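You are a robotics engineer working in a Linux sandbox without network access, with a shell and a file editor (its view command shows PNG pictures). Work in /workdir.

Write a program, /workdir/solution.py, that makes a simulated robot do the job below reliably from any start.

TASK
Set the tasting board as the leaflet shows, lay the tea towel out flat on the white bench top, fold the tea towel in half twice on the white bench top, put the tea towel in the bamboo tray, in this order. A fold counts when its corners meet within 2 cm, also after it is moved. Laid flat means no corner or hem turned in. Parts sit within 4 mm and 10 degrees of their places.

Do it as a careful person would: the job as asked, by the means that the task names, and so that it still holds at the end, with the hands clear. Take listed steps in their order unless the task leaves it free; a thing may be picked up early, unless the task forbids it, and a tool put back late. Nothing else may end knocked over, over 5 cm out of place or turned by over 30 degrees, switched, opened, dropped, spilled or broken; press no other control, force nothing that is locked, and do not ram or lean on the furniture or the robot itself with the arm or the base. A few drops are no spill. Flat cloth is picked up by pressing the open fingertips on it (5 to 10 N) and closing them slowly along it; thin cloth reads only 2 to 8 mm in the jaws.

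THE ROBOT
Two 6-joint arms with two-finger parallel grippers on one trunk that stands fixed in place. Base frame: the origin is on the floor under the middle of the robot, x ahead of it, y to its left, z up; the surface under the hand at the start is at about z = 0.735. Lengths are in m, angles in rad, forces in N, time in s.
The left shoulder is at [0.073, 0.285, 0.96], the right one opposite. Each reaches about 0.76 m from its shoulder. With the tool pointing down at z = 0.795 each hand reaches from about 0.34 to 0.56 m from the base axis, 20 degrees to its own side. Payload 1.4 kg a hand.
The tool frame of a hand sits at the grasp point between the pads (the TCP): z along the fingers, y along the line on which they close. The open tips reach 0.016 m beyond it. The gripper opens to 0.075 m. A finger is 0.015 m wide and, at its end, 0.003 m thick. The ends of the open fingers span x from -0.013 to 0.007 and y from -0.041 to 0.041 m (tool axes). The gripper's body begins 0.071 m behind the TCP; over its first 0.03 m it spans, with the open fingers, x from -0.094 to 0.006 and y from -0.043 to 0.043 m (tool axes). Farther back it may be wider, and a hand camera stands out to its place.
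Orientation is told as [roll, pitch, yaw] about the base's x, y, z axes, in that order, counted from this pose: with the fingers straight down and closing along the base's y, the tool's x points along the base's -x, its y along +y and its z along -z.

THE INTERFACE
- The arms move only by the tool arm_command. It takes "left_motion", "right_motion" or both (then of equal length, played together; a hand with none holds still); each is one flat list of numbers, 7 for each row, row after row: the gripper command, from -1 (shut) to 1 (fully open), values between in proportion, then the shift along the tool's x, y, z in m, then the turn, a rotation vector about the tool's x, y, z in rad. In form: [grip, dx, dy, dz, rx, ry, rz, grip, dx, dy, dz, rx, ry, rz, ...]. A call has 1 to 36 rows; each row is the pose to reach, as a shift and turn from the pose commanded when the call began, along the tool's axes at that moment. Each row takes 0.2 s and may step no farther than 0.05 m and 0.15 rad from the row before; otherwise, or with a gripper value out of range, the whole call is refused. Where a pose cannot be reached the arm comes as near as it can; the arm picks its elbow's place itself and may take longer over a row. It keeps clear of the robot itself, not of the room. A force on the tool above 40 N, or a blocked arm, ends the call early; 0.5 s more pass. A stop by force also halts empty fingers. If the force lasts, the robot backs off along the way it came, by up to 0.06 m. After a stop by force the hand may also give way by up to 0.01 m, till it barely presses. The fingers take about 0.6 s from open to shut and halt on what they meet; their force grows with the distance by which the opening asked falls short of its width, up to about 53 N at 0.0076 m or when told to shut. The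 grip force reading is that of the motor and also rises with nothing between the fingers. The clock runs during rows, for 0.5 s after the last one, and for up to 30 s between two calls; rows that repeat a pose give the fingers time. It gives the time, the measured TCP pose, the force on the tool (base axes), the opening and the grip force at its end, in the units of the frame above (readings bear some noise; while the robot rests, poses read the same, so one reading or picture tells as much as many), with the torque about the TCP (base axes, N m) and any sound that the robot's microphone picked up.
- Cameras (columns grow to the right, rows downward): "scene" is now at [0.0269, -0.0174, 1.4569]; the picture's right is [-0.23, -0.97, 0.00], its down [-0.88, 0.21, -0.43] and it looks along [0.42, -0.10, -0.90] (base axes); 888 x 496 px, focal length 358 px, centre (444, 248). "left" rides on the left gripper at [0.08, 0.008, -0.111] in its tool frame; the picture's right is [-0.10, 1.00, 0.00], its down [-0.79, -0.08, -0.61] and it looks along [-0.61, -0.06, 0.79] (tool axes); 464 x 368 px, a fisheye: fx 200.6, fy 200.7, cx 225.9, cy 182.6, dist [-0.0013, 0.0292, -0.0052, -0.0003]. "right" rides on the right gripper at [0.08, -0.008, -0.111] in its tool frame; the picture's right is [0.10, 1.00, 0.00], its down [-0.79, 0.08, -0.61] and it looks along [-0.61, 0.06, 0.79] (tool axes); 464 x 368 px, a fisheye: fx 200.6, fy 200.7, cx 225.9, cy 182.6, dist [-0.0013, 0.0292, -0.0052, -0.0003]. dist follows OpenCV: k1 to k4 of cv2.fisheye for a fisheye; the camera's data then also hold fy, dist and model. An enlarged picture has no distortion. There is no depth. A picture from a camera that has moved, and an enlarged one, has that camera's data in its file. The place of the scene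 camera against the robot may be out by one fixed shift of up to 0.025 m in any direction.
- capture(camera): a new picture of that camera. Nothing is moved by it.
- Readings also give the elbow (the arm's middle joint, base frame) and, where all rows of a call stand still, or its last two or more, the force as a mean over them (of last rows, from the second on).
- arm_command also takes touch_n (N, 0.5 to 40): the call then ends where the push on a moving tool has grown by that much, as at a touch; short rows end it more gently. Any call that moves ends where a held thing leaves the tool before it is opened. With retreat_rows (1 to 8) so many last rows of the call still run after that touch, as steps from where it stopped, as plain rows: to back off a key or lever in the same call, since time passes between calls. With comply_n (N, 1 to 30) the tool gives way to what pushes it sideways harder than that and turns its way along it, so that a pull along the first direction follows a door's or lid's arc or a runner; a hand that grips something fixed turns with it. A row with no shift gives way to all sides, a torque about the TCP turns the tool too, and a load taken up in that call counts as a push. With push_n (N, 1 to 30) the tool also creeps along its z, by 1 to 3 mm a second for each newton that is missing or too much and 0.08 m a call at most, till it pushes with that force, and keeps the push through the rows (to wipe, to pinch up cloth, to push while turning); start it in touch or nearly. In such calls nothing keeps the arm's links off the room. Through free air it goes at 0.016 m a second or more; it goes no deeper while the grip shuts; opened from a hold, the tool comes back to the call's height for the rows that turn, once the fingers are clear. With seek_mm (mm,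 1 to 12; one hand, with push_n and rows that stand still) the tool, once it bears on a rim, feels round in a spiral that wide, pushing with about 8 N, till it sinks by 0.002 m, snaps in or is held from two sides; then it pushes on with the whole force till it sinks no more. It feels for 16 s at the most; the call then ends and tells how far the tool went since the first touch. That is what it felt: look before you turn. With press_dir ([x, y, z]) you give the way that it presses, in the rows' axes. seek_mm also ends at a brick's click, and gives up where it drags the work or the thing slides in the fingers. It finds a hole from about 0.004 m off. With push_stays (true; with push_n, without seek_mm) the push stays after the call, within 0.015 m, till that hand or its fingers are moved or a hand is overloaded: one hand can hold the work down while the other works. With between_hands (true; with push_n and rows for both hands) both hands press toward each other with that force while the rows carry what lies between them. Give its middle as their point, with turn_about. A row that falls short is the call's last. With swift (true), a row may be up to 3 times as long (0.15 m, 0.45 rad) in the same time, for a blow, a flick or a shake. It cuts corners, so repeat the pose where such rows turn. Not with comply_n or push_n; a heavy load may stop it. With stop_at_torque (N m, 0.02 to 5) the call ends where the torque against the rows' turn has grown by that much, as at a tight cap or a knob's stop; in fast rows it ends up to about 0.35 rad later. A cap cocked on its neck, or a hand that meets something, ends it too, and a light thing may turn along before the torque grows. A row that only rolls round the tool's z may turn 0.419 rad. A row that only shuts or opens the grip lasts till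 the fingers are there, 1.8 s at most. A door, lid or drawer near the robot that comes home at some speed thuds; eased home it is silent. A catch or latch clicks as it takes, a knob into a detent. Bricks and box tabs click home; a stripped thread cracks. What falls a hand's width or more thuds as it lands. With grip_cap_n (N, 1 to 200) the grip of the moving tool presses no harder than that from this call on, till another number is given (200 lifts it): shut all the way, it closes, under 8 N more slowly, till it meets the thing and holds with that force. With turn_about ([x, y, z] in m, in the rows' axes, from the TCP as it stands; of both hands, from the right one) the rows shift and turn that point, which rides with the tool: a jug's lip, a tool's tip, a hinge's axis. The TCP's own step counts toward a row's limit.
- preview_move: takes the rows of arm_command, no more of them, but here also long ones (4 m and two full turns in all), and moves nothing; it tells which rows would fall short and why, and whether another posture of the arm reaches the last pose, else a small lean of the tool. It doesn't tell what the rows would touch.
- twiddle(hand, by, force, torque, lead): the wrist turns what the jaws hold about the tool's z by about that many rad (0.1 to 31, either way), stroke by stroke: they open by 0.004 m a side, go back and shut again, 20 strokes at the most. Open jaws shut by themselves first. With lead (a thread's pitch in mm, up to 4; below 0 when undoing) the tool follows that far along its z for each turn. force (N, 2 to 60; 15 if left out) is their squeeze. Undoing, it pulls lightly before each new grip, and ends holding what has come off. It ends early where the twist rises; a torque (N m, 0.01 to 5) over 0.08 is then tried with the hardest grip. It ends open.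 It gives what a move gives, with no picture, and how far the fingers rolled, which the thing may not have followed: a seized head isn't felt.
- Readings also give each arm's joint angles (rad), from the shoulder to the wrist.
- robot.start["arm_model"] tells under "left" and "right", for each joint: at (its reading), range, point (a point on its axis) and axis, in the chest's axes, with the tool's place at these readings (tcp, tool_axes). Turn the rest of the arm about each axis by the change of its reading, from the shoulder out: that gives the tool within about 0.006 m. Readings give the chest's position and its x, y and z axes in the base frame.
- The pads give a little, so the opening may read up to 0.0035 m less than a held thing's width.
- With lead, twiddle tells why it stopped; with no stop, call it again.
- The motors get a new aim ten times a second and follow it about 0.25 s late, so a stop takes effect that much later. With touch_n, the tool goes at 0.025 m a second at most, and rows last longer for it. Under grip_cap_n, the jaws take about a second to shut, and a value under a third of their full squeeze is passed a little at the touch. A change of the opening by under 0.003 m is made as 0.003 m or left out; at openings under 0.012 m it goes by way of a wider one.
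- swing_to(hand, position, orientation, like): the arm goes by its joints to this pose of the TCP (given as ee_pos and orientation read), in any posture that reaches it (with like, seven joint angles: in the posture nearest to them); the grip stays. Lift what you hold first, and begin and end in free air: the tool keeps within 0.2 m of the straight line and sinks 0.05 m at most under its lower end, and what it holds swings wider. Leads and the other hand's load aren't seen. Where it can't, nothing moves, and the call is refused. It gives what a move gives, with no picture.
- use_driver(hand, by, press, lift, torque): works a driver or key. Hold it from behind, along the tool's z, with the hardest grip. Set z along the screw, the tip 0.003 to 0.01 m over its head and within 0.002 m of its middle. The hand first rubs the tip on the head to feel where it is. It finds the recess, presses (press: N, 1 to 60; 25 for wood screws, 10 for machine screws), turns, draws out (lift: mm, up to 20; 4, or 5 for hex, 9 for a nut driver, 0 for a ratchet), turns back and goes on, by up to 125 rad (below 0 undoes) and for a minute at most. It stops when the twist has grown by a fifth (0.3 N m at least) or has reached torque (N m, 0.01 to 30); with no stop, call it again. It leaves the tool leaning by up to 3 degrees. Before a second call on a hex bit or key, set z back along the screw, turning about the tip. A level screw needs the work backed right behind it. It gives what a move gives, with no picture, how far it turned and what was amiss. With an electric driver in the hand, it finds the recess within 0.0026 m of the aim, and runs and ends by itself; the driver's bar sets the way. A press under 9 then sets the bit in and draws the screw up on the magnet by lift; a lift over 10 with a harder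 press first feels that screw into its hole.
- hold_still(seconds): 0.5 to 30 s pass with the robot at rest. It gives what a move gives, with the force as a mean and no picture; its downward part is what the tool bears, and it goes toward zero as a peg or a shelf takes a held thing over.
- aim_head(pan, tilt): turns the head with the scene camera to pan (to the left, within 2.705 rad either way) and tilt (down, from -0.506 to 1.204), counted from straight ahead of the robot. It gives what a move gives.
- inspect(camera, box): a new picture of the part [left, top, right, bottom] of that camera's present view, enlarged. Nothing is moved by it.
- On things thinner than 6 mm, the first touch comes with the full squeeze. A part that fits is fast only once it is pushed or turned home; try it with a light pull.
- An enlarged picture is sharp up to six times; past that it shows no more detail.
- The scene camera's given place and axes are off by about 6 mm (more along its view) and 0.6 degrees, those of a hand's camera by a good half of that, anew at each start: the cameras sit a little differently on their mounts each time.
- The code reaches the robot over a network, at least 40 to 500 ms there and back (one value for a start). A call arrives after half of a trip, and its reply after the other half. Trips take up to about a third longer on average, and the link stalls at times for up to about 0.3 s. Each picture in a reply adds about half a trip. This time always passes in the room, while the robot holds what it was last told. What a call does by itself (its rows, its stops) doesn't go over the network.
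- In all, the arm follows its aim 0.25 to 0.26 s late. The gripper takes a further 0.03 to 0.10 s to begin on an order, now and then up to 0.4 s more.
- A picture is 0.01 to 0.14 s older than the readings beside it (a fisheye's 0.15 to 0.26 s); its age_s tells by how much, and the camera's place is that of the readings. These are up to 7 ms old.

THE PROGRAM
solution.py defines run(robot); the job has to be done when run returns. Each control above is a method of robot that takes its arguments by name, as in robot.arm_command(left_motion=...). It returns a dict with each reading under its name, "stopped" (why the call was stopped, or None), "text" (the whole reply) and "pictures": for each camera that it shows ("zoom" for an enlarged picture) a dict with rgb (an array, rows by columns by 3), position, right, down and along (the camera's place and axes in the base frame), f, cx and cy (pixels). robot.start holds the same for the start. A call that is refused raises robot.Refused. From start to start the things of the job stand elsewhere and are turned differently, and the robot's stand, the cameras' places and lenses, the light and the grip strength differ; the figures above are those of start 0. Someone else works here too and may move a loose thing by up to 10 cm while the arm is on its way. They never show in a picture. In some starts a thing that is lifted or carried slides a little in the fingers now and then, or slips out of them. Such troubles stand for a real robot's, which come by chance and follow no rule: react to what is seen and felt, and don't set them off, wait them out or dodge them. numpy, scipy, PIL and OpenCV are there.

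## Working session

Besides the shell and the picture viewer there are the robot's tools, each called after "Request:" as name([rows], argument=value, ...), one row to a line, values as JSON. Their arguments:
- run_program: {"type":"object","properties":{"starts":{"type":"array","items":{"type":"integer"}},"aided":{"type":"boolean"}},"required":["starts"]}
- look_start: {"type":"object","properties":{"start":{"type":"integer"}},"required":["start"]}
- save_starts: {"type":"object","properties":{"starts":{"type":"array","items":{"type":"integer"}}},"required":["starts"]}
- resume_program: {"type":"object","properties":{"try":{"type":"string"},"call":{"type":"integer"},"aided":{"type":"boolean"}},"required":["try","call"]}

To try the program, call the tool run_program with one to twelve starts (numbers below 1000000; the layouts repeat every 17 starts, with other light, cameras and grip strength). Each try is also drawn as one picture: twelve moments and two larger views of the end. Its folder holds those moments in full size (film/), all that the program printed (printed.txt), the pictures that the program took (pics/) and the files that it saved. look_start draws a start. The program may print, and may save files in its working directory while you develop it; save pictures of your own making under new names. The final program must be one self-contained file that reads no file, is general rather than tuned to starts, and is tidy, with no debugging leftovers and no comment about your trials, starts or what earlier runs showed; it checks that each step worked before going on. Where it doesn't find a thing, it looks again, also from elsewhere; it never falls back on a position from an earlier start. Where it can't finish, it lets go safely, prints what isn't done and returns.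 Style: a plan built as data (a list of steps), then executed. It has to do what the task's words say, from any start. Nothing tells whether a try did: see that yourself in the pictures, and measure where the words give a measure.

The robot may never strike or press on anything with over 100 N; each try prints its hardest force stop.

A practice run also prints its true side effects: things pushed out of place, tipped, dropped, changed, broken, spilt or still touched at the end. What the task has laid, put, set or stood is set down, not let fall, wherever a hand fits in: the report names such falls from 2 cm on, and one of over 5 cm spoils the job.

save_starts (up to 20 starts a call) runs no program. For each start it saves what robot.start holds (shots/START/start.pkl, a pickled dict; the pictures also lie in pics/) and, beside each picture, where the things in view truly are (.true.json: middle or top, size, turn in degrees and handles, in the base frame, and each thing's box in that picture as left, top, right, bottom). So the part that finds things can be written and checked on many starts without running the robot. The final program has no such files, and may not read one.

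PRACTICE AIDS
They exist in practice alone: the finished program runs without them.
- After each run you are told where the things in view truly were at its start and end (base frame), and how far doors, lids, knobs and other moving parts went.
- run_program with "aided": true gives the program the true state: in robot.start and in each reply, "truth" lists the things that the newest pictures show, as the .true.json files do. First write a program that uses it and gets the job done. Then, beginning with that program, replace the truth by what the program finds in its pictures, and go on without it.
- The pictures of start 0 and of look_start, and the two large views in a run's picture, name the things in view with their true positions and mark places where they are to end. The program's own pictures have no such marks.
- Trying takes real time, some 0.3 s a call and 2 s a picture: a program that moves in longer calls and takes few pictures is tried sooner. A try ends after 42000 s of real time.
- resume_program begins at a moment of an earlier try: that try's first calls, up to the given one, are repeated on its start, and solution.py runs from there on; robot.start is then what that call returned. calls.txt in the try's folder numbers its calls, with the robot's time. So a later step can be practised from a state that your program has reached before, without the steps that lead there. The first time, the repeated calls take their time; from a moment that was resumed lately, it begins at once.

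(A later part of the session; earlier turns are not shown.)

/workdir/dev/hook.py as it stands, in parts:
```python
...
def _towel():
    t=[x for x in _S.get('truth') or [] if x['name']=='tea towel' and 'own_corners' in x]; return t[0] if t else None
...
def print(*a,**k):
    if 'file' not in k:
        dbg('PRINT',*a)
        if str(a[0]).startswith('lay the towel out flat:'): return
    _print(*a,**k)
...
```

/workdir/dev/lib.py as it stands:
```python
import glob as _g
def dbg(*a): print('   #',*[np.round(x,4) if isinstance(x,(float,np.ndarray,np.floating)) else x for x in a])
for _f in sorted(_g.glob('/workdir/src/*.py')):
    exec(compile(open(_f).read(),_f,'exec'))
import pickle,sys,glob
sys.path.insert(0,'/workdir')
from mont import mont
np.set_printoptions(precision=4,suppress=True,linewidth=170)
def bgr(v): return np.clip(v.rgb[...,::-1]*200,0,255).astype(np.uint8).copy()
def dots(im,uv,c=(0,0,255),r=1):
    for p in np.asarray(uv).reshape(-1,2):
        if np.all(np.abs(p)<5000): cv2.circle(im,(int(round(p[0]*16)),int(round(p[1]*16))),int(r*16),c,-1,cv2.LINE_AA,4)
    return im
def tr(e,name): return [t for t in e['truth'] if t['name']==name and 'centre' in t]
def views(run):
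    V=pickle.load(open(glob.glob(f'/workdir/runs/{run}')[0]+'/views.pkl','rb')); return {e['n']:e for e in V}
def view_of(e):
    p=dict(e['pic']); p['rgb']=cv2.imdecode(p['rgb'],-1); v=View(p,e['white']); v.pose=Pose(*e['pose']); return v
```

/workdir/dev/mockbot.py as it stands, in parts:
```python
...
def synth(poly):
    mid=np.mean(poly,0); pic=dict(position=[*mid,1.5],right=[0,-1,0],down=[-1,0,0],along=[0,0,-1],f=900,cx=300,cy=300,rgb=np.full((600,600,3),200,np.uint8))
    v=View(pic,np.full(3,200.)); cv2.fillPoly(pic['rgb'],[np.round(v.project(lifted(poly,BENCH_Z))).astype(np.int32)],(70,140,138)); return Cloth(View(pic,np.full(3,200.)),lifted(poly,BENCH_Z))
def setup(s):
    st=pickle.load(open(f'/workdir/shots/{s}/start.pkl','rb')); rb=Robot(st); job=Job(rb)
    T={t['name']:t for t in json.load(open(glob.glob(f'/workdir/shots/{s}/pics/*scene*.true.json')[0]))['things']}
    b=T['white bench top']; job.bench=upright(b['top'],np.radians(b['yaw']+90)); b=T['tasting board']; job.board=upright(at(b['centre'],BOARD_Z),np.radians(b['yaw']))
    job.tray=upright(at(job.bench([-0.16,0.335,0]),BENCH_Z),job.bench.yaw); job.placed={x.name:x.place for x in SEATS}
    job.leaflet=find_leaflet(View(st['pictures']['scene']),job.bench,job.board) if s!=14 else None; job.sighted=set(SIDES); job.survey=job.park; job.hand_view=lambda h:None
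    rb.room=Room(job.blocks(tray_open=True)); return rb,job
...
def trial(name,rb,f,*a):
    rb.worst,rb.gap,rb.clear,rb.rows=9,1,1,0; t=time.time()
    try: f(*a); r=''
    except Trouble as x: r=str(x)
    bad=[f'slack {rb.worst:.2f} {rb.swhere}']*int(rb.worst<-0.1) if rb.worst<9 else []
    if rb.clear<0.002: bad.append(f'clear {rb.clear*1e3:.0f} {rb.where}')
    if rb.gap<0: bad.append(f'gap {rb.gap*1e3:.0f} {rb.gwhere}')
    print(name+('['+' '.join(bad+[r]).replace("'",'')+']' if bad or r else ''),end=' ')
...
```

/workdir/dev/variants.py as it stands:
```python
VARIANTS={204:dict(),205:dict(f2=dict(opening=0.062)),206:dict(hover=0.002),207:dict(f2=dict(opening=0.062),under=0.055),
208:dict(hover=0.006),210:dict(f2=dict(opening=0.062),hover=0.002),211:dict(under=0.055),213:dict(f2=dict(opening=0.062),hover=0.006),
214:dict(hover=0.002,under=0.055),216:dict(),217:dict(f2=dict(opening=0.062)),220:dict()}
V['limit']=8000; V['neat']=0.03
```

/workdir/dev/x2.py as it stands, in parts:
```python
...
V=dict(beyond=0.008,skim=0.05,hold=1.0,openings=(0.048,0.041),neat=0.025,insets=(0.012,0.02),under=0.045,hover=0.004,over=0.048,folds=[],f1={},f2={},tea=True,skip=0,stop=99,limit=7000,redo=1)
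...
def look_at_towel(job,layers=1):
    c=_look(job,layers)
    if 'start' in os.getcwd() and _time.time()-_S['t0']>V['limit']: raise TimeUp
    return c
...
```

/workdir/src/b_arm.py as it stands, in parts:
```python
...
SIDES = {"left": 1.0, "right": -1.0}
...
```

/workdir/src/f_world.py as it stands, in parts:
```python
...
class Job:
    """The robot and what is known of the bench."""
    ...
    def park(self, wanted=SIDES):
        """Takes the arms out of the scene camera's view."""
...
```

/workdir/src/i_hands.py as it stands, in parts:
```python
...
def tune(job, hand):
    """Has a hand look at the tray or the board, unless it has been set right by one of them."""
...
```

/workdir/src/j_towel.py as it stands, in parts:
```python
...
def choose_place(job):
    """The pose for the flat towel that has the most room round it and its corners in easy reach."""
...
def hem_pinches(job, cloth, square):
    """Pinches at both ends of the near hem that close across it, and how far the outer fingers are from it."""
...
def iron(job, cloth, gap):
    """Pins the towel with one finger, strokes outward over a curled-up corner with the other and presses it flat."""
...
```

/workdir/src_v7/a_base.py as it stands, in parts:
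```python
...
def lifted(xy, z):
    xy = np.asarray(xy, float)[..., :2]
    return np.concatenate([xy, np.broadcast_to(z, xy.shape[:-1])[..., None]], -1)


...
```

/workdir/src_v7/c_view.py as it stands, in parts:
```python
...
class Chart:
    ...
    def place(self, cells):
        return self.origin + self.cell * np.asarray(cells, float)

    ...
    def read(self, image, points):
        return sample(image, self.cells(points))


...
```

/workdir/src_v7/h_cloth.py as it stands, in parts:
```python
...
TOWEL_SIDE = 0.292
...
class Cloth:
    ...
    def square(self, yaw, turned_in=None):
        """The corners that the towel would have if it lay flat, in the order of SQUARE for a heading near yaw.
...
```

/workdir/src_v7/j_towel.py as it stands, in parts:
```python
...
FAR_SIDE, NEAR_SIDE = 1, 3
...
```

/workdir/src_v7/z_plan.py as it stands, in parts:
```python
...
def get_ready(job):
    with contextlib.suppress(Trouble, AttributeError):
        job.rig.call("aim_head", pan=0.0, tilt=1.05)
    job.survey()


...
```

```bash
cd /workdir; sed -n '525,545p' runs/037_start211/calls.txt | cut -c1-100; grep -n "^ 53[0-2] " runs/037_start211/dbg.txt | cut -c1-150; cat dev/build.py; sed -n 1,60p dev/mock.py
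```

```text
525 619.7 s arm_command
526 620.8 s arm_command
527 623.9 s arm_command
528 625.6 s arm_command
529 628.5 s arm_command
530 630.3 s arm_command
531 631.5 s hold_still
532 631.7 s capture
533 633.0 s hold_still
534 633.1 s capture
535 635.5 s arm_command
536 637.4 s arm_command
537 645.0 s arm_command
538 645.2 s capture
539 645.6 s inspect
540 646.1 s inspect
541 647.2 s preview_move
542 654.4 s arm_command
543 656.1 s arm_command
544 657.3 s hold_still
545 657.5 s capture
361: 531  645.0 survey [ 0.462 -0.477  0.751] -75.6698 ['teapot', 'lid', 'cup 1', 'cup 2', 'cup 3']
362: 532  645.0 TRUE look 0.98 0.76 [[584, 106, 738], [564, -159, 760], [292, -190, 740], [315, 89, 736]]
363: 532  645.0 GAPS lay_out 0/2 22/18 1/1 16/14 0/0 0/0 0/0 0/0 1.0051
364: 532  645.0 PREVIEW ok
365: 532  645.0 LAY turn_over 0.024
"""build.py [final | extra.py ...]: joins src/ into solution.py"""
import sys,glob,re
src='\n\n'.join(open(f).read() for f in sorted(glob.glob('/workdir/src/*.py')))
if sys.argv[1:]==['final']:
    src=re.sub(r'(?m)^ *(else:\n *)?dbg\(.*\n(?= *\S|\n)',lambda m:'',src) if False else src
    src=re.sub(r'(?m)^( *)else:\n\1    dbg\(.*\n(?!\1    )','',src)
    src=re.sub(r'(?m)^ *dbg\(.*\n','',src)
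else:
    src+='\n\n'+open('/workdir/dev/hook.py').read()+''.join('\n\n'+open(f).read() for f in sys.argv[1:])
compile(src,'solution.py','exec')
open('/workdir/solution.py','w').write(src); print(len(src.splitlines()),'lines')

import ast as _ast, collections as _c
_t=_ast.parse(''.join(open(f).read()+'\n' for f in sorted(__import__('glob').glob('/workdir/src/*.py'))))
_n=[x.name for x in _t.body if isinstance(x,(_ast.FunctionDef,_ast.ClassDef))]+[t.id for x in _t.body if isinstance(x,_ast.Assign) for T in x.targets for t in _ast.walk(T) if isinstance(t,_ast.Name)]
_d=[k for k,v in _c.Counter(_n).items() if v>1]
assert not _d,('DUPLICATE NAMES',_d)
"""kinematic dry run of the towel steps on synthetic towels"""
import lib
from t16 import *
import json,time
exec(open('x2.py').read().split('class TimeUp')[0]); lib.V=V
exec(open('mockbot.py').read())
if __name__=='__main__':
    lib.dbg=lambda *a:None
    W=views('010_start2'); heap=cloth_of(view_of(W[292]))
    for s in [int(a) for a in sys.argv[1:]]:
        rb,job=setup(s%17)
        if s%17==14: job.leaflet=None
        job.park(); job.place=P=choose_place(job); print(s,P.p[:2].round(2),end=' ')
        h=TOWEL_SIDE/2; rect=lambda x0,x1,y0,y1:P(lifted([[x0,y0],[x1,y0],[x1,y1],[x0,y1]],0))[:,:2]
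        def lay(c): job.park(); lay_out(job,c,choose_corners(job,c,0),INSET)
        def over(c,f=turn_over,d=INSET):
            job.park(); p=hem_pinches(job,c,c.square(P.yaw))
            if not p[0]: raise Trouble('no hem')
            f(job,c,*p)
        def strokes(c,near):
            sq=c.square(P.yaw,near); out=''
            for g in c.gaps(sq):
                if flaw(g)>1: job.park(); out+='y' if stroke(job,c,sq,g) else 'N'
            if 'N' in out: raise Trouble(out)
        if os.environ.get('HEAP'): trial('heap',rb,lay,heap); trial('round',rb,bring_round,job,heap)
        rb.verbose=len(sys.argv)==2; trial('over',rb,over,synth(rect(-h,h,-h,h))); trial('hemlay',rb,over,synth(rect(-h,h,-h,h)),lay_out,0.024); cl=P.p[0]-0.26-h
        e=0.03; 0 and trial('ears',rb,strokes,synth(P(lifted([[-h,-h+e],[-h+e,-h],[h-e,-h],[h,-h+e],[h,h-e],[h-e,h],[-h+e,h],[-h,h-e]],0))[:,:2]),None)
        0 and trial('hem',rb,strokes,synth(rect(-h-min(cl,.05),h-.032-min(cl,.05),-h,h)),1)
        L={}; pl=choose_lay
        def spy(job,fold,p,w,way,turn,goals): L['p']=pl(job,fold,p,w,way,turn,goals); L['way']=way; L['pin']=p; return L['p']
        lib.choose_lay=spy; sl=slide_towel
        def spy2(job,c,l,m): L['goal']=m[0][1]; sl(job,c,l,m)
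        lib.slide_towel=spy2
        def laid(w): way=L['way']; g=L['p'][-1].point+way*0.02; u=across(way[:2]); return synth(np.array([g[:2]-b*way[:2]+e*w*u for b,e in ((0,-1),(0,1),(h,1),(h,-1))]))
        def seq(*cs):
            it=iter(cs); lib.look_at_towel=lambda job,l=1:(job.park(),next(it)())[1]
        def show(): print(L['p'][-1].point[:2].round(2),*['%.2f'%x for x,_ in held_poses(job,rb.room,L['pin'],L['p'][-1]).values()],end=' ')
        if rb.verbose: lib.dbg=lambda *a:a[0] in('slide','crease pinches','lengthwise') and print('\n',*a)
        seq(lambda:synth(rect(-h,h,-h,h)),lambda:laid(h)); trial('f1',rb,fold_once,job)
        if job.folds:
            show(); c=laid(h); seq(lambda:c); trial('turn',rb,turn_lengthwise,job)
            c=synth(L['goal']+SQUARE*[h/2,h]@np.array([job.folds[-1],across(job.folds[-1])])); seq(lambda:c,lambda:laid(h/2)); trial('f2',rb,fold_again,job)
        if len(job.folds)==2:
            show(); c=laid(h/2); seq(lambda:c); trial('turn',rb,turn_to_tray,job)
            w=into_tray(job); g=job.tray.p[:2]-(TRAY_HALF[0]+0.11+h/2)*w; c=synth(g+SQUARE@np.array([w,across(w)])*h/2); seq(lambda:c,lambda:c); trial('tray',rb,put_in_tray,job)
        lib.choose_lay=pl; print()
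```

```bash
cd /workdir/dev; cat > x7.py <<'E'
def main(robot):
    job=Job(robot); get_ready(job); job.place=choose_place(job)
    for hand in SIDES: tune(job,hand)
    def show(tag):
        cloth=look_at_towel(job); sq=cloth.square(job.place.yaw); gaps=cloth.gaps(sq); t=_towel()
        print(tag,t['lies_open'],*[f"{g.size*1e3:.0f}/{g.cut*1e3:.0f}" for g in gaps],[[round(x*1000) for x in c] for c in t['own_corners']]); return cloth,sq,gaps
    def irons():
        cloth,sq,gaps=show('before')
        for g in gaps[:4]:
            if g.size>0.009: iron(job,cloth,g)
    irons(); V.update(hold=20,beyond=0.012); irons()
    for act,side in ((turn_over,None),(lay_out,FAR_SIDE)):
        cloth=look_at_towel(job); act(job,cloth,*hem_pinches(job,cloth,cloth.square(job.place.yaw,side)))
    V.update(hold=1,beyond=0.008); irons(); show('end')
E
cat > t46.py <<'E'
import lib
from t16 import *
exec(open('x2.py').read().split('class TimeUp')[0]); lib.V=V
exec(open('mockbot.py').read())
lib.dbg=lambda *a:None
for s in (0,3,5,7):
    rb,job=setup(s); job.park(); job.place=P=choose_place(job); h=TOWEL_SIDE/2; e=0.03
    c=synth(P(lifted([[-h,-h+e],[-h+e,-h],[h-e,-h],[h,-h+e],[h,h-e],[h-e,h],[-h+e,h],[-h,h-e]],0))[:,:2])
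    for g in c.gaps(c.square(P.yaw))[:4]: job.park(); trial('iron',rb,iron,job,c,g)
    print()
E
cat mockbot.py | head -70; python3 t46.py; sed -i 's/choose_corners(job,c,0)/choose_corners(job,c,0.048,0)/' mock.py; HEAP=1 python3 mock.py 0 3 2>&1 | tail
```

```text
class Robot:
    class Refused(Exception): pass
    def __init__(s,st):
        s.start={k:v for k,v in st.items() if k!='pictures'}; s.st=dict(s.start); s.worst=9; s.rows=0; s.gap=1; s.room=None; s.clear=1
        s.P={h:Rig(s).reading(h) for h in SIDES}
    def preview_move(s,**k): return dict(text='')
    def arm_command(s,**k):
        rows={}; where=[f.name for f in __import__('traceback').extract_stack() if f.name not in('move','play','call','_c','arm_command','trial','<module>','push_on','haul')][-2:]
        for h in SIDES:
            if h+'_motion' not in k: continue
            R=np.reshape(k[h+'_motion'],(-1,7)); assert len(R)<=36; P0=s.P[h]; last=P0; rows[h]=[]
            for r in R:
                P=P0@Pose(r[1:4],rot(r[4:])); m=3 if k.get('swift') else 1; assert norm(P.p-last.p)<0.0501*m and norm(rotvec(last.R.T@P.R))<0.1501*m; last=P; A=P; P=P.shifted(UP*max(BENCH_Z+0.001-tips_of(P)[2],0)); rows[h].append(A)
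                w=min(slack(h,P),body_gap(h,A)/0.015)
                if w<s.worst: s.worst=w; s.swhere=(h[0],P.p.round(2).tolist(),*where)
                if s.room:
                    B=hand_balls(max((r[0]+1)/2*.075,0.002)); g=s.room.gap(P,B)
                    if g<s.clear: s.clear=g; s.where=(h[0],P.p.round(2).tolist(),int(np.argmin([Room([b]).gap(P,B) for b in s.room.blocks])),*where)
            s.P[h]=A; s.st[h+'_ee_pos']=P.p; s.st[h+'_orientation']=Rotation.from_matrix(P.R@TOOL_DOWN).as_euler('xyz'); s.st[h+'_gripper_width']=max((r[0]+1)/2*.075,0.006)
            s.st[h+"_contact_force"]=[0,0,0]; s.st[h+'_joint angles']=np.insert(joints_for(h,P),2,0)
        s.rows+=len(R)
        if k.get('swift') and 0: h='left'; print('swift',[round(float(norm(b.p-a.p)),3) for a,b in zip(rows[h],rows[h][1:])],[round(float(P.R[2,2]),2) for P in rows[h]])
        for i in range(0,len(R),2):
            g=arms_gap({h:rows[h][i] if h in rows else s.P[h] for h in SIDES},hand_balls(0.02))
            if g<s.gap: s.gap=g; s.gwhere=where+[np.round([rows[h][i].p if h in rows else s.P[h].p for h in SIDES],2).tolist(),[round((rows[h][i] if h in rows else s.P[h]).R[2,2],2) for h in SIDES]]
        return dict(s.st,stopped=None,text='')
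def synth(poly):
    mid=np.mean(poly,0); pic=dict(position=[*mid,1.5],right=[0,-1,0],down=[-1,0,0],along=[0,0,-1],f=900,cx=300,cy=300,rgb=np.full((600,600,3),200,np.uint8))
    v=View(pic,np.full(3,200.)); cv2.fillPoly(pic['rgb'],[np.round(v.project(lifted(poly,BENCH_Z))).astype(np.int32)],(70,140,138)); return Cloth(View(pic,np.full(3,200.)),lifted(poly,BENCH_Z))
def setup(s):
    st=pickle.load(open(f'/workdir/shots/{s}/start.pkl','rb')); rb=Robot(st); job=Job(rb)
    T={t['name']:t for t in json.load(open(glob.glob(f'/workdir/shots/{s}/pics/*scene*.true.json')[0]))['things']}
    b=T['white bench top']; job.bench=upright(b['top'],np.radians(b['yaw']+90)); b=T['tasting board']; job.board=upright(at(b['centre'],BOARD_Z),np.radians(b['yaw']))
    job.tray=upright(at(job.bench([-0.16,0.335,0]),BENCH_Z),job.bench.yaw); job.placed={x.name:x.place for x in SEATS}
    job.leaflet=find_leaflet(View(st['pictures']['scene']),job.bench,job.board) if s!=14 else None; job.sighted=set(SIDES); job.survey=job.park; job.hand_view=lambda h:None
    rb.room=Room(job.blocks(tray_open=True)); return rb,job
lib.sight_cloth=lambda *a:None
def trial(name,rb,f,*a):
    rb.worst,rb.gap,rb.clear,rb.rows=9,1,1,0; t=time.time()
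    try: f(*a); r=''
    except Trouble as x: r=str(x)
    bad=[f'slack {rb.worst:.2f} {rb.swhere}']*int(rb.worst<-0.1) if rb.worst<9 else []
    if rb.clear<0.002: bad.append(f'clear {rb.clear*1e3:.0f} {rb.where}')
    if rb.gap<0: bad.append(f'gap {rb.gap*1e3:.0f} {rb.gwhere}')
    print(name+('['+' '.join(bad+[r]).replace("'",'')+']' if bad or r else ''),end=' ')
_hang=lib.hang_up
def _h(job,c,p):
    t,a=_hang(job,c,p); return t,0.25
lib.hang_up=_h
    if os.environ.get('HEAP'): trial('heap',rb,lay,heap); trial('round',rb,bring_round,job,heap)
                               ~~~~~^^^^^^^^^^^^^^^^^^^^
  File "<string>", line 40, in trial
  File "/workdir/dev/mock.py", line 15, in lay
    def lay(c): job.park(); lay_out(job,c,choose_corners(job,c,0.048,0),INSET)
                            ~~~~~~~^^^^^^^^^^^^^^^^^^^^^^^^^^^^^^^^^^^^^^^^^^^
  File "/workdir/src/j_towel.py", line 162, in lay_out
    middle, edge = held_edge({hand: each.nip.spot for hand, each in pinches.items()})
                                                                    ^^^^^^^^^^^^^
AttributeError: 'NoneType' object has no attribute 'items'Traceback (most recent call last):
  File "/workdir/dev/t46.py", line 7, in <module>
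    rb,job=setup(s); job.park(); job.place=P=choose_place(job); h=TOWEL_SIDE/2; e=0.03
           ~~~~~^^^
  File "<string>", line 32, in setup
NameError: name 'json' is not defined. Did you forget to import 'json'?
```

```bash
cd /workdir/dev; sed -i 's/^import lib$/import lib,json,time/' t46.py; python3 t46.py; python3 mock.py 0 3 2>&1 | tail
```

```text
0 [ 0.41 -0.09] over hemlay f1 [ 0.41 -0.07] 0.00 0.00 turn f2[clear 1 (r, [0.41, -0.21, 0.75], 13, press_on, settle) gap -5 [press_on, settle, [[0.46, -0.09, 0.76], [0.43, -0.2, 0.73]], [np.float64(-0.7), np.float64(-0.8)]] ] [ 0.41 -0.03] 0.00 0.01 turn tray 
3 [0.44 0.06] over hemlay f1 [0.43 0.06] 0.00 0.00 turn f2[gap -15 [press_on, settle, [[0.44, 0.12, 0.76], [0.47, 0.02, 0.79]], [np.float64(-0.81), np.float64(-0.69)]] ] [0.43 0.04] 0.01 0.00 turn tray Traceback (most recent call last):
  File "/workdir/dev/t46.py", line 9, in <module>
    for g in c.gaps(c.square(P.yaw))[:4]: job.park(); trial('iron',rb,iron,job,c,g)
                                                      ~~~~~^^^^^^^^^^^^^^^^^^^^^^^^
  File "<string>", line 40, in trial
  File "/workdir/src/j_towel.py", line 212, in iron
    rig.call("hold_still", seconds=V["hold"])
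    ~~~~~~~~^^^^^^^^^^^^^^^^^^^^^^^^^^^^^^^^^
  File "/workdir/src/b_arm.py", line 111, in call
    reply = getattr(self.robot, tool)(**arguments)
            ~~~~~~~^^^^^^^^^^^^^^^^^^
AttributeError: 'Robot' object has no attribute 'hold_still'
```

```bash
cd /workdir/dev; sed -i "s/^    def preview_move(s,\*\*k): return dict(text='')/&\n    def hold_still(s,**k): return dict(s.st,stopped=None,text='')/" mockbot.py; python3 t46.py; cat > variants.py <<'E'
V['limit']=6000
E
python3 build.py x2.py x7.py
```

```text
iron iron iron iron 
iron iron iron iron 
iron iron iron iron 
iron[slack -0.13 (l, [0.32, -0.17, 0.75], iron) ] iron iron iron 
2735 lines
```

Request:
resume_program(try="037_start211", call=537, aided=true)

```text
start 211: the program ran to its end; ended at 1061 s after 311 calls; force stops 0; side effects: none; picture: runs/038_start211/film.png
truly, at the start (base frame, m): tasting board middle [0.464, -0.47, 0.743], turned -76.0 degrees; clay teapot middle [0.354, -0.272, 0.759], turned -110.0 degrees; teapot lid middle [0.306, -0.45, 0.748], turned 131.0 degrees; tasting cup middle [0.225, -0.311, 0.752], turned 73.0 degrees; tasting cup middle [0.226, -0.413, 0.752], turned -117.0 degrees; tasting cup middle [0.227, -0.514, 0.752], turned -15.0 degrees; tea towel middle [0.388, -0.131, 0.75], its own corners [[0.363, -0.009, 0.736], [0.356, -0.121, 0.736], [0.439, -0.196, 0.736], [0.44, -0.088, 0.736]], 33% lying open; white bench top top [0.52, -0.06, 0.735], turned -90.0 degrees; bamboo tray top [0.36, 0.275, 0.739], turned -90.0 degrees; bamboo tray middle [0.36, 0.275, 0.746], turned -90.0 degrees; leaflet middle [0.735, -0.417, 0.868], turned -82.0 degrees
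truly, at the end (base frame, m): tasting board middle [0.464, -0.47, 0.743], turned -76.0 degrees; clay teapot middle [0.498, -0.463, 0.769], turned -75.0 degrees; teapot lid middle [0.499, -0.462, 0.799], turned 86.0 degrees; tasting cup middle [0.442, -0.545, 0.762], turned 87.0 degrees; tasting cup middle [0.41, -0.416, 0.762], turned -172.0 degrees; tasting cup middle [0.425, -0.48, 0.762], turned -91.0 degrees; tea towel middle [0.436, -0.054, 0.738], its own corners [[0.341, 0.111, 0.736], [0.279, -0.164, 0.746], [0.555, -0.222, 0.737], [0.582, 0.059, 0.747]], 92% lying open; white bench top top [0.52, -0.06, 0.735], turned -90.0 degrees; bamboo tray top [0.36, 0.275, 0.739], turned -90.0 degrees
before 0.98 0/2 22/18 0/1 17/14 0/0 0/0 0/0 0/0 [[584, 106, 738], [564, -159, 760], [292, -190, 740], [315, 89, 736]]
before 0.97 3/4 1/3 2/1 12/11 0/0 1/0 0/0 0/0 [[582, 111, 738], [584, -179, 742], [292, -182, 740], [305, 94, 736]]
before 0.89 38/9 0/2 10/12 13/3 0/0 0/0 0/0 32/0 [[330, 99, 736], [298, -185, 746], [548, -230, 737], [575, 52, 747]]
end 0.92 19/11 1/3 8/12 17/1 0/0 0/0 0/0 26/0 [[341, 111, 736], [279, -164, 746], [555, -222, 737], [582, 59, 747]]
real 2150 clock 1058.9 calls 287
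```

```bash
cd /workdir; grep -v "cloth seen\|hover\|survey\|PREVIEW ok" runs/038_start211/dbg.txt | cut -c1-220 | head -70; cat dev/raw.py
```

```text
   4  646.2 not a teapot [ 0.5  -0.47] 0.3036
   5  646.2 not a cup [0.426 0.522] 0.1146
   6  646.2 not a cup [0.484 0.522] 0.1458
  10  655.9 fingers left [ 0.001  0.001 -0.01 ] 0.8281
  10  655.9 slab seen [-0.268 -4.857 -7.312] [ 0.023  0.537 -3.007] 0.8679
  14  662.3 fingers right [-0.001  0.003  0.002] 0.8594
  14  662.3 slab seen [ 1.96  11.254 -5.248] [-0.102  2.802  0.546] 0.9205
  18  667.0 not a teapot [ 0.5  -0.47] 0.2679
  19  667.0 not a cup [0.426 0.522] 0.1042
  20  667.0 not a cup [0.486 0.52 ] 0.0938
  21  667.0 TRUE look 0.98 0.76 [[584, 106, 738], [564, -159, 760], [292, -190, 740], [315, 89, 736]]
  21  667.0 PRINT before 0.98 0/2 22/18 0/1 17/14 0/0 0/0 0/0 0/0 [[584, 106, 738], [564, -159, 760], [292, -190, 740], [315, 89, 736]]
  38  692.5 pressed right 0.1815 [ 1.337 -1.457  0.336] [-4.9, -0.6, 8.0]
  38  692.5 TRUE pressed 0.98 0.76 [[584, 106, 738], [564, -160, 760], [292, -190, 740], [315, 89, 736]] ('r', [538, -127, 736], 12.2)
  41  697.1 TRUE stroked 0 0.97 0.752 [[584, 106, 738], [586, -170, 736], [293, -190, 740], [315, 89, 736]] ('r', [549, -137, 737], 71.8)
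  45  701.7 TRUE ironed 0 0.98 0.745 [[583, 107, 738], [591, -178, 736], [294, -191, 740], [315, 89, 736]] ('r', [554, -143, 740], 71.6)
  48  704.4 TRUE off None 0 0.99 0.746 [[583, 107, 738], [589, -179, 740], [294, -191, 740], [315, 89, 736]] ('r', [561, -152, 771], 71.8)
  60  720.7 pressed right -2.6052 [0.733 1.434 0.471] [2.7, 3.4, 10.1]
  60  720.7 TRUE pressed 0.99 0.746 [[583, 107, 738], [589, -179, 740], [295, -191, 740], [315, 89, 736]] ('r', [357, 68, 736], 12.2)
  63  725.3 TRUE stroked 0 0.95 0.748 [[581, 112, 737], [584, -180, 742], [292, -181, 741], [305, 93, 736]] ('r', [344, 75, 737], 70.7)
  67  729.9 TRUE ironed 0 0.96 0.747 [[582, 111, 738], [584, -179, 742], [292, -182, 740], [304, 93, 736]] ('r', [346, 73, 738], 71.5)
  70  732.4 TRUE off None 0 0.97 0.747 [[582, 111, 738], [584, -179, 742], [292, -182, 740], [305, 94, 736]] ('r', [352, 70, 770], 71.5)
  75  740.9 not a teapot [ 0.5  -0.47] 0.25
  76  740.9 not a cup [0.426 0.522] 0.1042
  77  740.9 not a cup [0.486 0.52 ] 0.0938
  78  740.9 TRUE look 0.97 0.747 [[582, 111, 738], [584, -179, 742], [292, -182, 740], [305, 94, 736]]
  78  740.9 PRINT before 0.97 3/4 1/3 2/1 12/11 0/0 1/0 0/0 0/0 [[582, 111, 738], [584, -179, 742], [292, -182, 740], [305, 94, 736]]
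  89  760.2 pressed right 0.3464 [ 2.379 -3.878  0.058] [-2.1, -1.3, 8.9]
  89  760.2 TRUE pressed 0.97 0.747 [[582, 111, 738], [584, -179, 742], [292, -182, 740], [305, 94, 736]] ('r', [348, 66, 736], 11.5)
  92  764.8 TRUE stroked 0 0.94 0.75 [[582, 111, 738], [584, -179, 742], [291, -182, 740], [316, 92, 735]] ('r', [335, 74, 736], 71.9)
  96  788.4 TRUE ironed 0 0.94 0.748 [[582, 111, 738], [584, -179, 742], [291, -182, 740], [316, 92, 735]] ('r', [338, 72, 738], 72.0)
  99  790.9 TRUE off None 0 0.95 0.747 [[583, 111, 738], [584, -179, 742], [291, -182, 740], [311, 93, 736]] ('r', [342, 67, 768], 72.0)
 104  799.4 not a teapot [ 0.5  -0.47] 0.2768
 105  799.4 not a cup [0.426 0.522] 0.1042
 106  799.4 not a cup [0.486 0.52 ] 0.0938
 107  799.4 TRUE look 0.95 0.747 [[583, 111, 738], [584, -179, 742], [291, -182, 740], [311, 93, 736]]
 120  822.2 pressed left -1.2149 [6.281 2.019 0.332] [-0.5, 0.0, 10.7]
 129  832.2 pressed left -0.5464 [-0.363 -0.251  0.098] [0.9, -1.0, 10.4]
 135  838.7 pressed right 2.3164 [-0.009 -2.093 -0.024] [-1.9, 0.9, 8.1]
 135  838.7 TRUE pressed 0.96 0.747 [[583, 111, 738], [584, -179, 742], [291, -182, 740], [310, 95, 735]] ('l', [334, 90, 736], 42.7) ('r', [338, -182, 736], 42.0)
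 137  843.2 TRUE shut 0.88 0.751 [[574, 110, 738], [574, -180, 741], [318, -186, 739], [329, 97, 735]] ('l', [340, 92, 735], 2.4) ('r', [348, -182, 736], 2.4)
 138  844.3 TRUE lifted 0.84 0.768 [[574, 110, 738], [577, -179, 739], [333, -188, 736], [337, 95, 736]] ('l', [347, 92, 754], 2.3) ('r', [355, -185, 755], 2.3)
 141  849.7 TRUE hung 0.2922 0.08 1.068 [[443, 89, 817], [450, -189, 822], [420, -193, 1025], [430, 88, 1034]] ('l', [427, 92, 1052], 2.3) ('r', [426, -200, 1052], 2.3)
 143  854.7 TRUE ready [[0.01, -0.13, -0.99], [0.11, 0.21, -0.97]] 0.08 1.012 [[216, 97, 760], [219, -183, 765], [190, -188, 969], [198, 95, 980]] ('l', [195, 90, 997], 2.3) ('r', [198, -194, 998], 2.3)
 144  857.8 TRUE laid 0.76 0.762 [[263, 97, 736], [275, -190, 745], [463, -192, 738], [480, 91, 738]] ('l', [488, 92, 749], 2.3) ('r', [489, -193, 749], 2.3)
 146  860.2 TRUE opened 0.8 0.751 [[263, 98, 736], [275, -189, 745], [469, -191, 740], [474, 91, 738]] ('l', [513, 97, 753], 19.4) ('r', [516, -201, 753], 19.6)
 151  869.2 not a teapot [ 0.5  -0.47] 0.2768
 152  869.2 not a cup [0.426 0.522] 0.1042
 153  869.2 not a cup [0.486 0.52 ] 0.0938
 154  869.2 TRUE look 0.8 0.751 [[263, 98, 736], [275, -189, 745], [469, -191, 740], [474, 91, 738]]
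 167  892.4 pressed left 5.6639 [ 0.362  4.272 -0.697] [-1.1, -0.2, 6.0]
 173  899.4 pressed right 3.8018 [-4.439 -2.298 -0.413] [-2.3, 0.3, 7.3]
 173  899.4 TRUE pressed 0.8 0.751 [[262, 98, 736], [276, -189, 746], [467, -190, 740], [473, 92, 738]] ('l', [302, 88, 735], 42.5) ('r', [308, -190, 736], 43.4)
 175  903.9 TRUE shut 0.75 0.751 [[286, 100, 736], [303, -190, 746], [462, -190, 741], [473, 89, 738]] ('l', [312, 90, 735], 2.0) ('r', [321, -190, 736], 2.2)
 176  905.0 TRUE lifted 0.71 0.769 [[297, 98, 736], [307, -192, 747], [467, -190, 741], [476, 89, 738]] ('l', [318, 90, 751], 2.0) ('r', [330, -194, 755], 2.2)
 179  910.3 TRUE hung 0.2978 0.09 1.071 [[429, 97, 1025], [420, -190, 1028], [435, -198, 819], [451, 81, 834]] ('l', [427, 95, 1053], 2.0) ('r', [427, -202, 1052], 2.2)
 181  915.1 TRUE ready [[0.61, -0.32, -0.73], [0.65, 0.23, -0.73]] 0.13 1.017 [[659, 95, 968], [648, -190, 978], [668, -205, 772], [678, 76, 781]] ('l', [649, 95, 997], 2.0) ('r', [652, -200, 1001], 2.2)
 182  918.0 TRUE laid 0.8 0.787 [[366, 100, 741], [349, -189, 752], [593, -197, 737], [579, 84, 747]] ('l', [366, 92, 771], 2.0) ('r', [366, -196, 772], 2.2)
 187  922.7 TRUE down [0, 0] 0.79 0.757 [[382, 96, 735], [359, -190, 746], [591, -200, 737], [575, 83, 747]] ('l', [378, 90, 736], 2.0) ('r', [380, -197, 736], 2.2)
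 188  925.3 TRUE opened 0.89 0.75 [[330, 99, 735], [304, -191, 746], [549, -230, 737], [575, 52, 747]] ('l', [344, 91, 736], 43.0) ('r', [344, -199, 737], 43.0)
 193  934.5 not a teapot [ 0.5  -0.47] 0.2679
 194  934.5 not a cup [0.426 0.522] 0.1042
 195  934.5 not a cup [0.486 0.52 ] 0.0938
 196  934.5 TRUE look 0.89 0.758 [[330, 99, 736], [298, -185, 746], [548, -230, 737], [575, 52, 747]]
 196  934.5 PRINT before 0.89 38/9 0/2 10/12 13/3 0/0 0/0 0/0 32/0 [[330, 99, 736], [298, -185, 746], [548, -230, 737], [575, 52, 747]]
 216  966.7 pressed left -3.1792 [-1.505 -8.431  0.464] [-2.7, 3.4, 10.2]
 216  966.7 TRUE pressed 0.89 0.755 [[334, 98, 736], [277, -180, 746], [537, -234, 737], [570, 46, 747]] ('l', [345, -167, 736], 11.3)
 219  971.3 TRUE stroked 0 0.87 0.757 [[332, 96, 736], [302, -188, 746], [537, -234, 737], [570, 46, 747]] ('l', [333, -176, 737], 72.2)
 223  975.7 TRUE ironed 0 0.87 0.759 [[332, 96, 736], [298, -186, 746], [537, -234, 737], [570, 46, 747]] ('l', [339, -171, 738], 72.0)
 226  978.4 TRUE off None 0 0.89 0.758 [[332, 97, 736], [286, -182, 746], [537, -234, 737], [570, 46, 747]] ('l', [344, -170, 765], 72.1)
from lib import *
# raw.py cols width run:n,n   pictures cropped to the towel, true corners as small dots
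ims=[]; W=int(sys.argv[2])
for a in sys.argv[3:]:
    run,ns=a.split(':'); V=views(run+'*')
    for n in ns.split(','):
        k=min(V,key=lambda k:abs(k-int(n))); e=V[k]; v=view_of(e); im=np.clip(v.rgb[...,::-1]*300,0,255).astype(np.uint8)
        px=np.argwhere((blobs(opened(is_cloth(v),2),50) or [np.ones(im.shape[:2],bool)])[0]); lo,hi=px.min(0),px.max(0); c=(lo+hi)/2; r=(hi-lo).max()/2+12; s=W/2/r
        M=np.array([[s,0,W/2-s*c[1]],[0,s,W/2-s*c[0]]]); im=cv2.warpAffine(im,M,(W,W),flags=cv2.INTER_CUBIC)
        t=[x for x in e['truth'] or [] if x['name']=='tea towel' and 'own_corners' in x]
        if t:
            for i,p in enumerate(v.project(t[0]['own_corners'])):
                p=M@[*p,1]
                if np.abs(p).max()<3000: cv2.circle(im,(int(p[0]),int(p[1])),2,(0,0,255),-1); cv2.putText(im,'ABCD'[i],(int(p[0])+4,int(p[1])-4),0,.45,(0,0,255),1)
        cv2.putText(im,f"{run} {k} {e['cam']}",(3,14),0,.55,(0,0,255),1); ims.append(im)
mont(ims,'../pics/a.png',int(sys.argv[1]),1)
```

```bash
cd /workdir/dev; python3 raw.py 5 300 038_start211:37,41,45,48,21,59,63,67,70,78,88,92,96,99,107,154,187,196,216,219; tail -12 ../runs/038_start211/dbg.txt | grep TRUE | cut -c1-200
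```

```text
 269 1038.0 TRUE pressed 0.93 0.753 [[337, 106, 736], [282, -174, 746], [557, -222, 738], [580, 59, 747]] ('l', [543, 51, 838], 72.2) ('r', [358, 65, 737], 12.1)
 272 1042.7 TRUE stroked 0 0.92 0.754 [[333, 111, 735], [279, -163, 746], [555, -222, 737], [582, 59, 747]] ('l', [543, 51, 839], 72.2) ('r', [346, 81, 737], 71.5)
 276 1047.1 TRUE ironed 0 0.92 0.754 [[334, 111, 735], [279, -164, 746], [555, -222, 737], [582, 59, 747]] ('l', [543, 51, 839], 72.2) ('r', [349, 80, 738], 71.8)
 279 1049.8 TRUE off None 0 0.92 0.754 [[341, 111, 736], [279, -164, 746], [555, -222, 737], [582, 59, 747]] ('l', [543, 51, 839], 72.2) ('r', [357, 77, 773], 71.8)
 287 1058.9 TRUE look 0.92 0.754 [[341, 111, 736], [279, -164, 746], [555, -222, 737], [582, 59, 747]]
```

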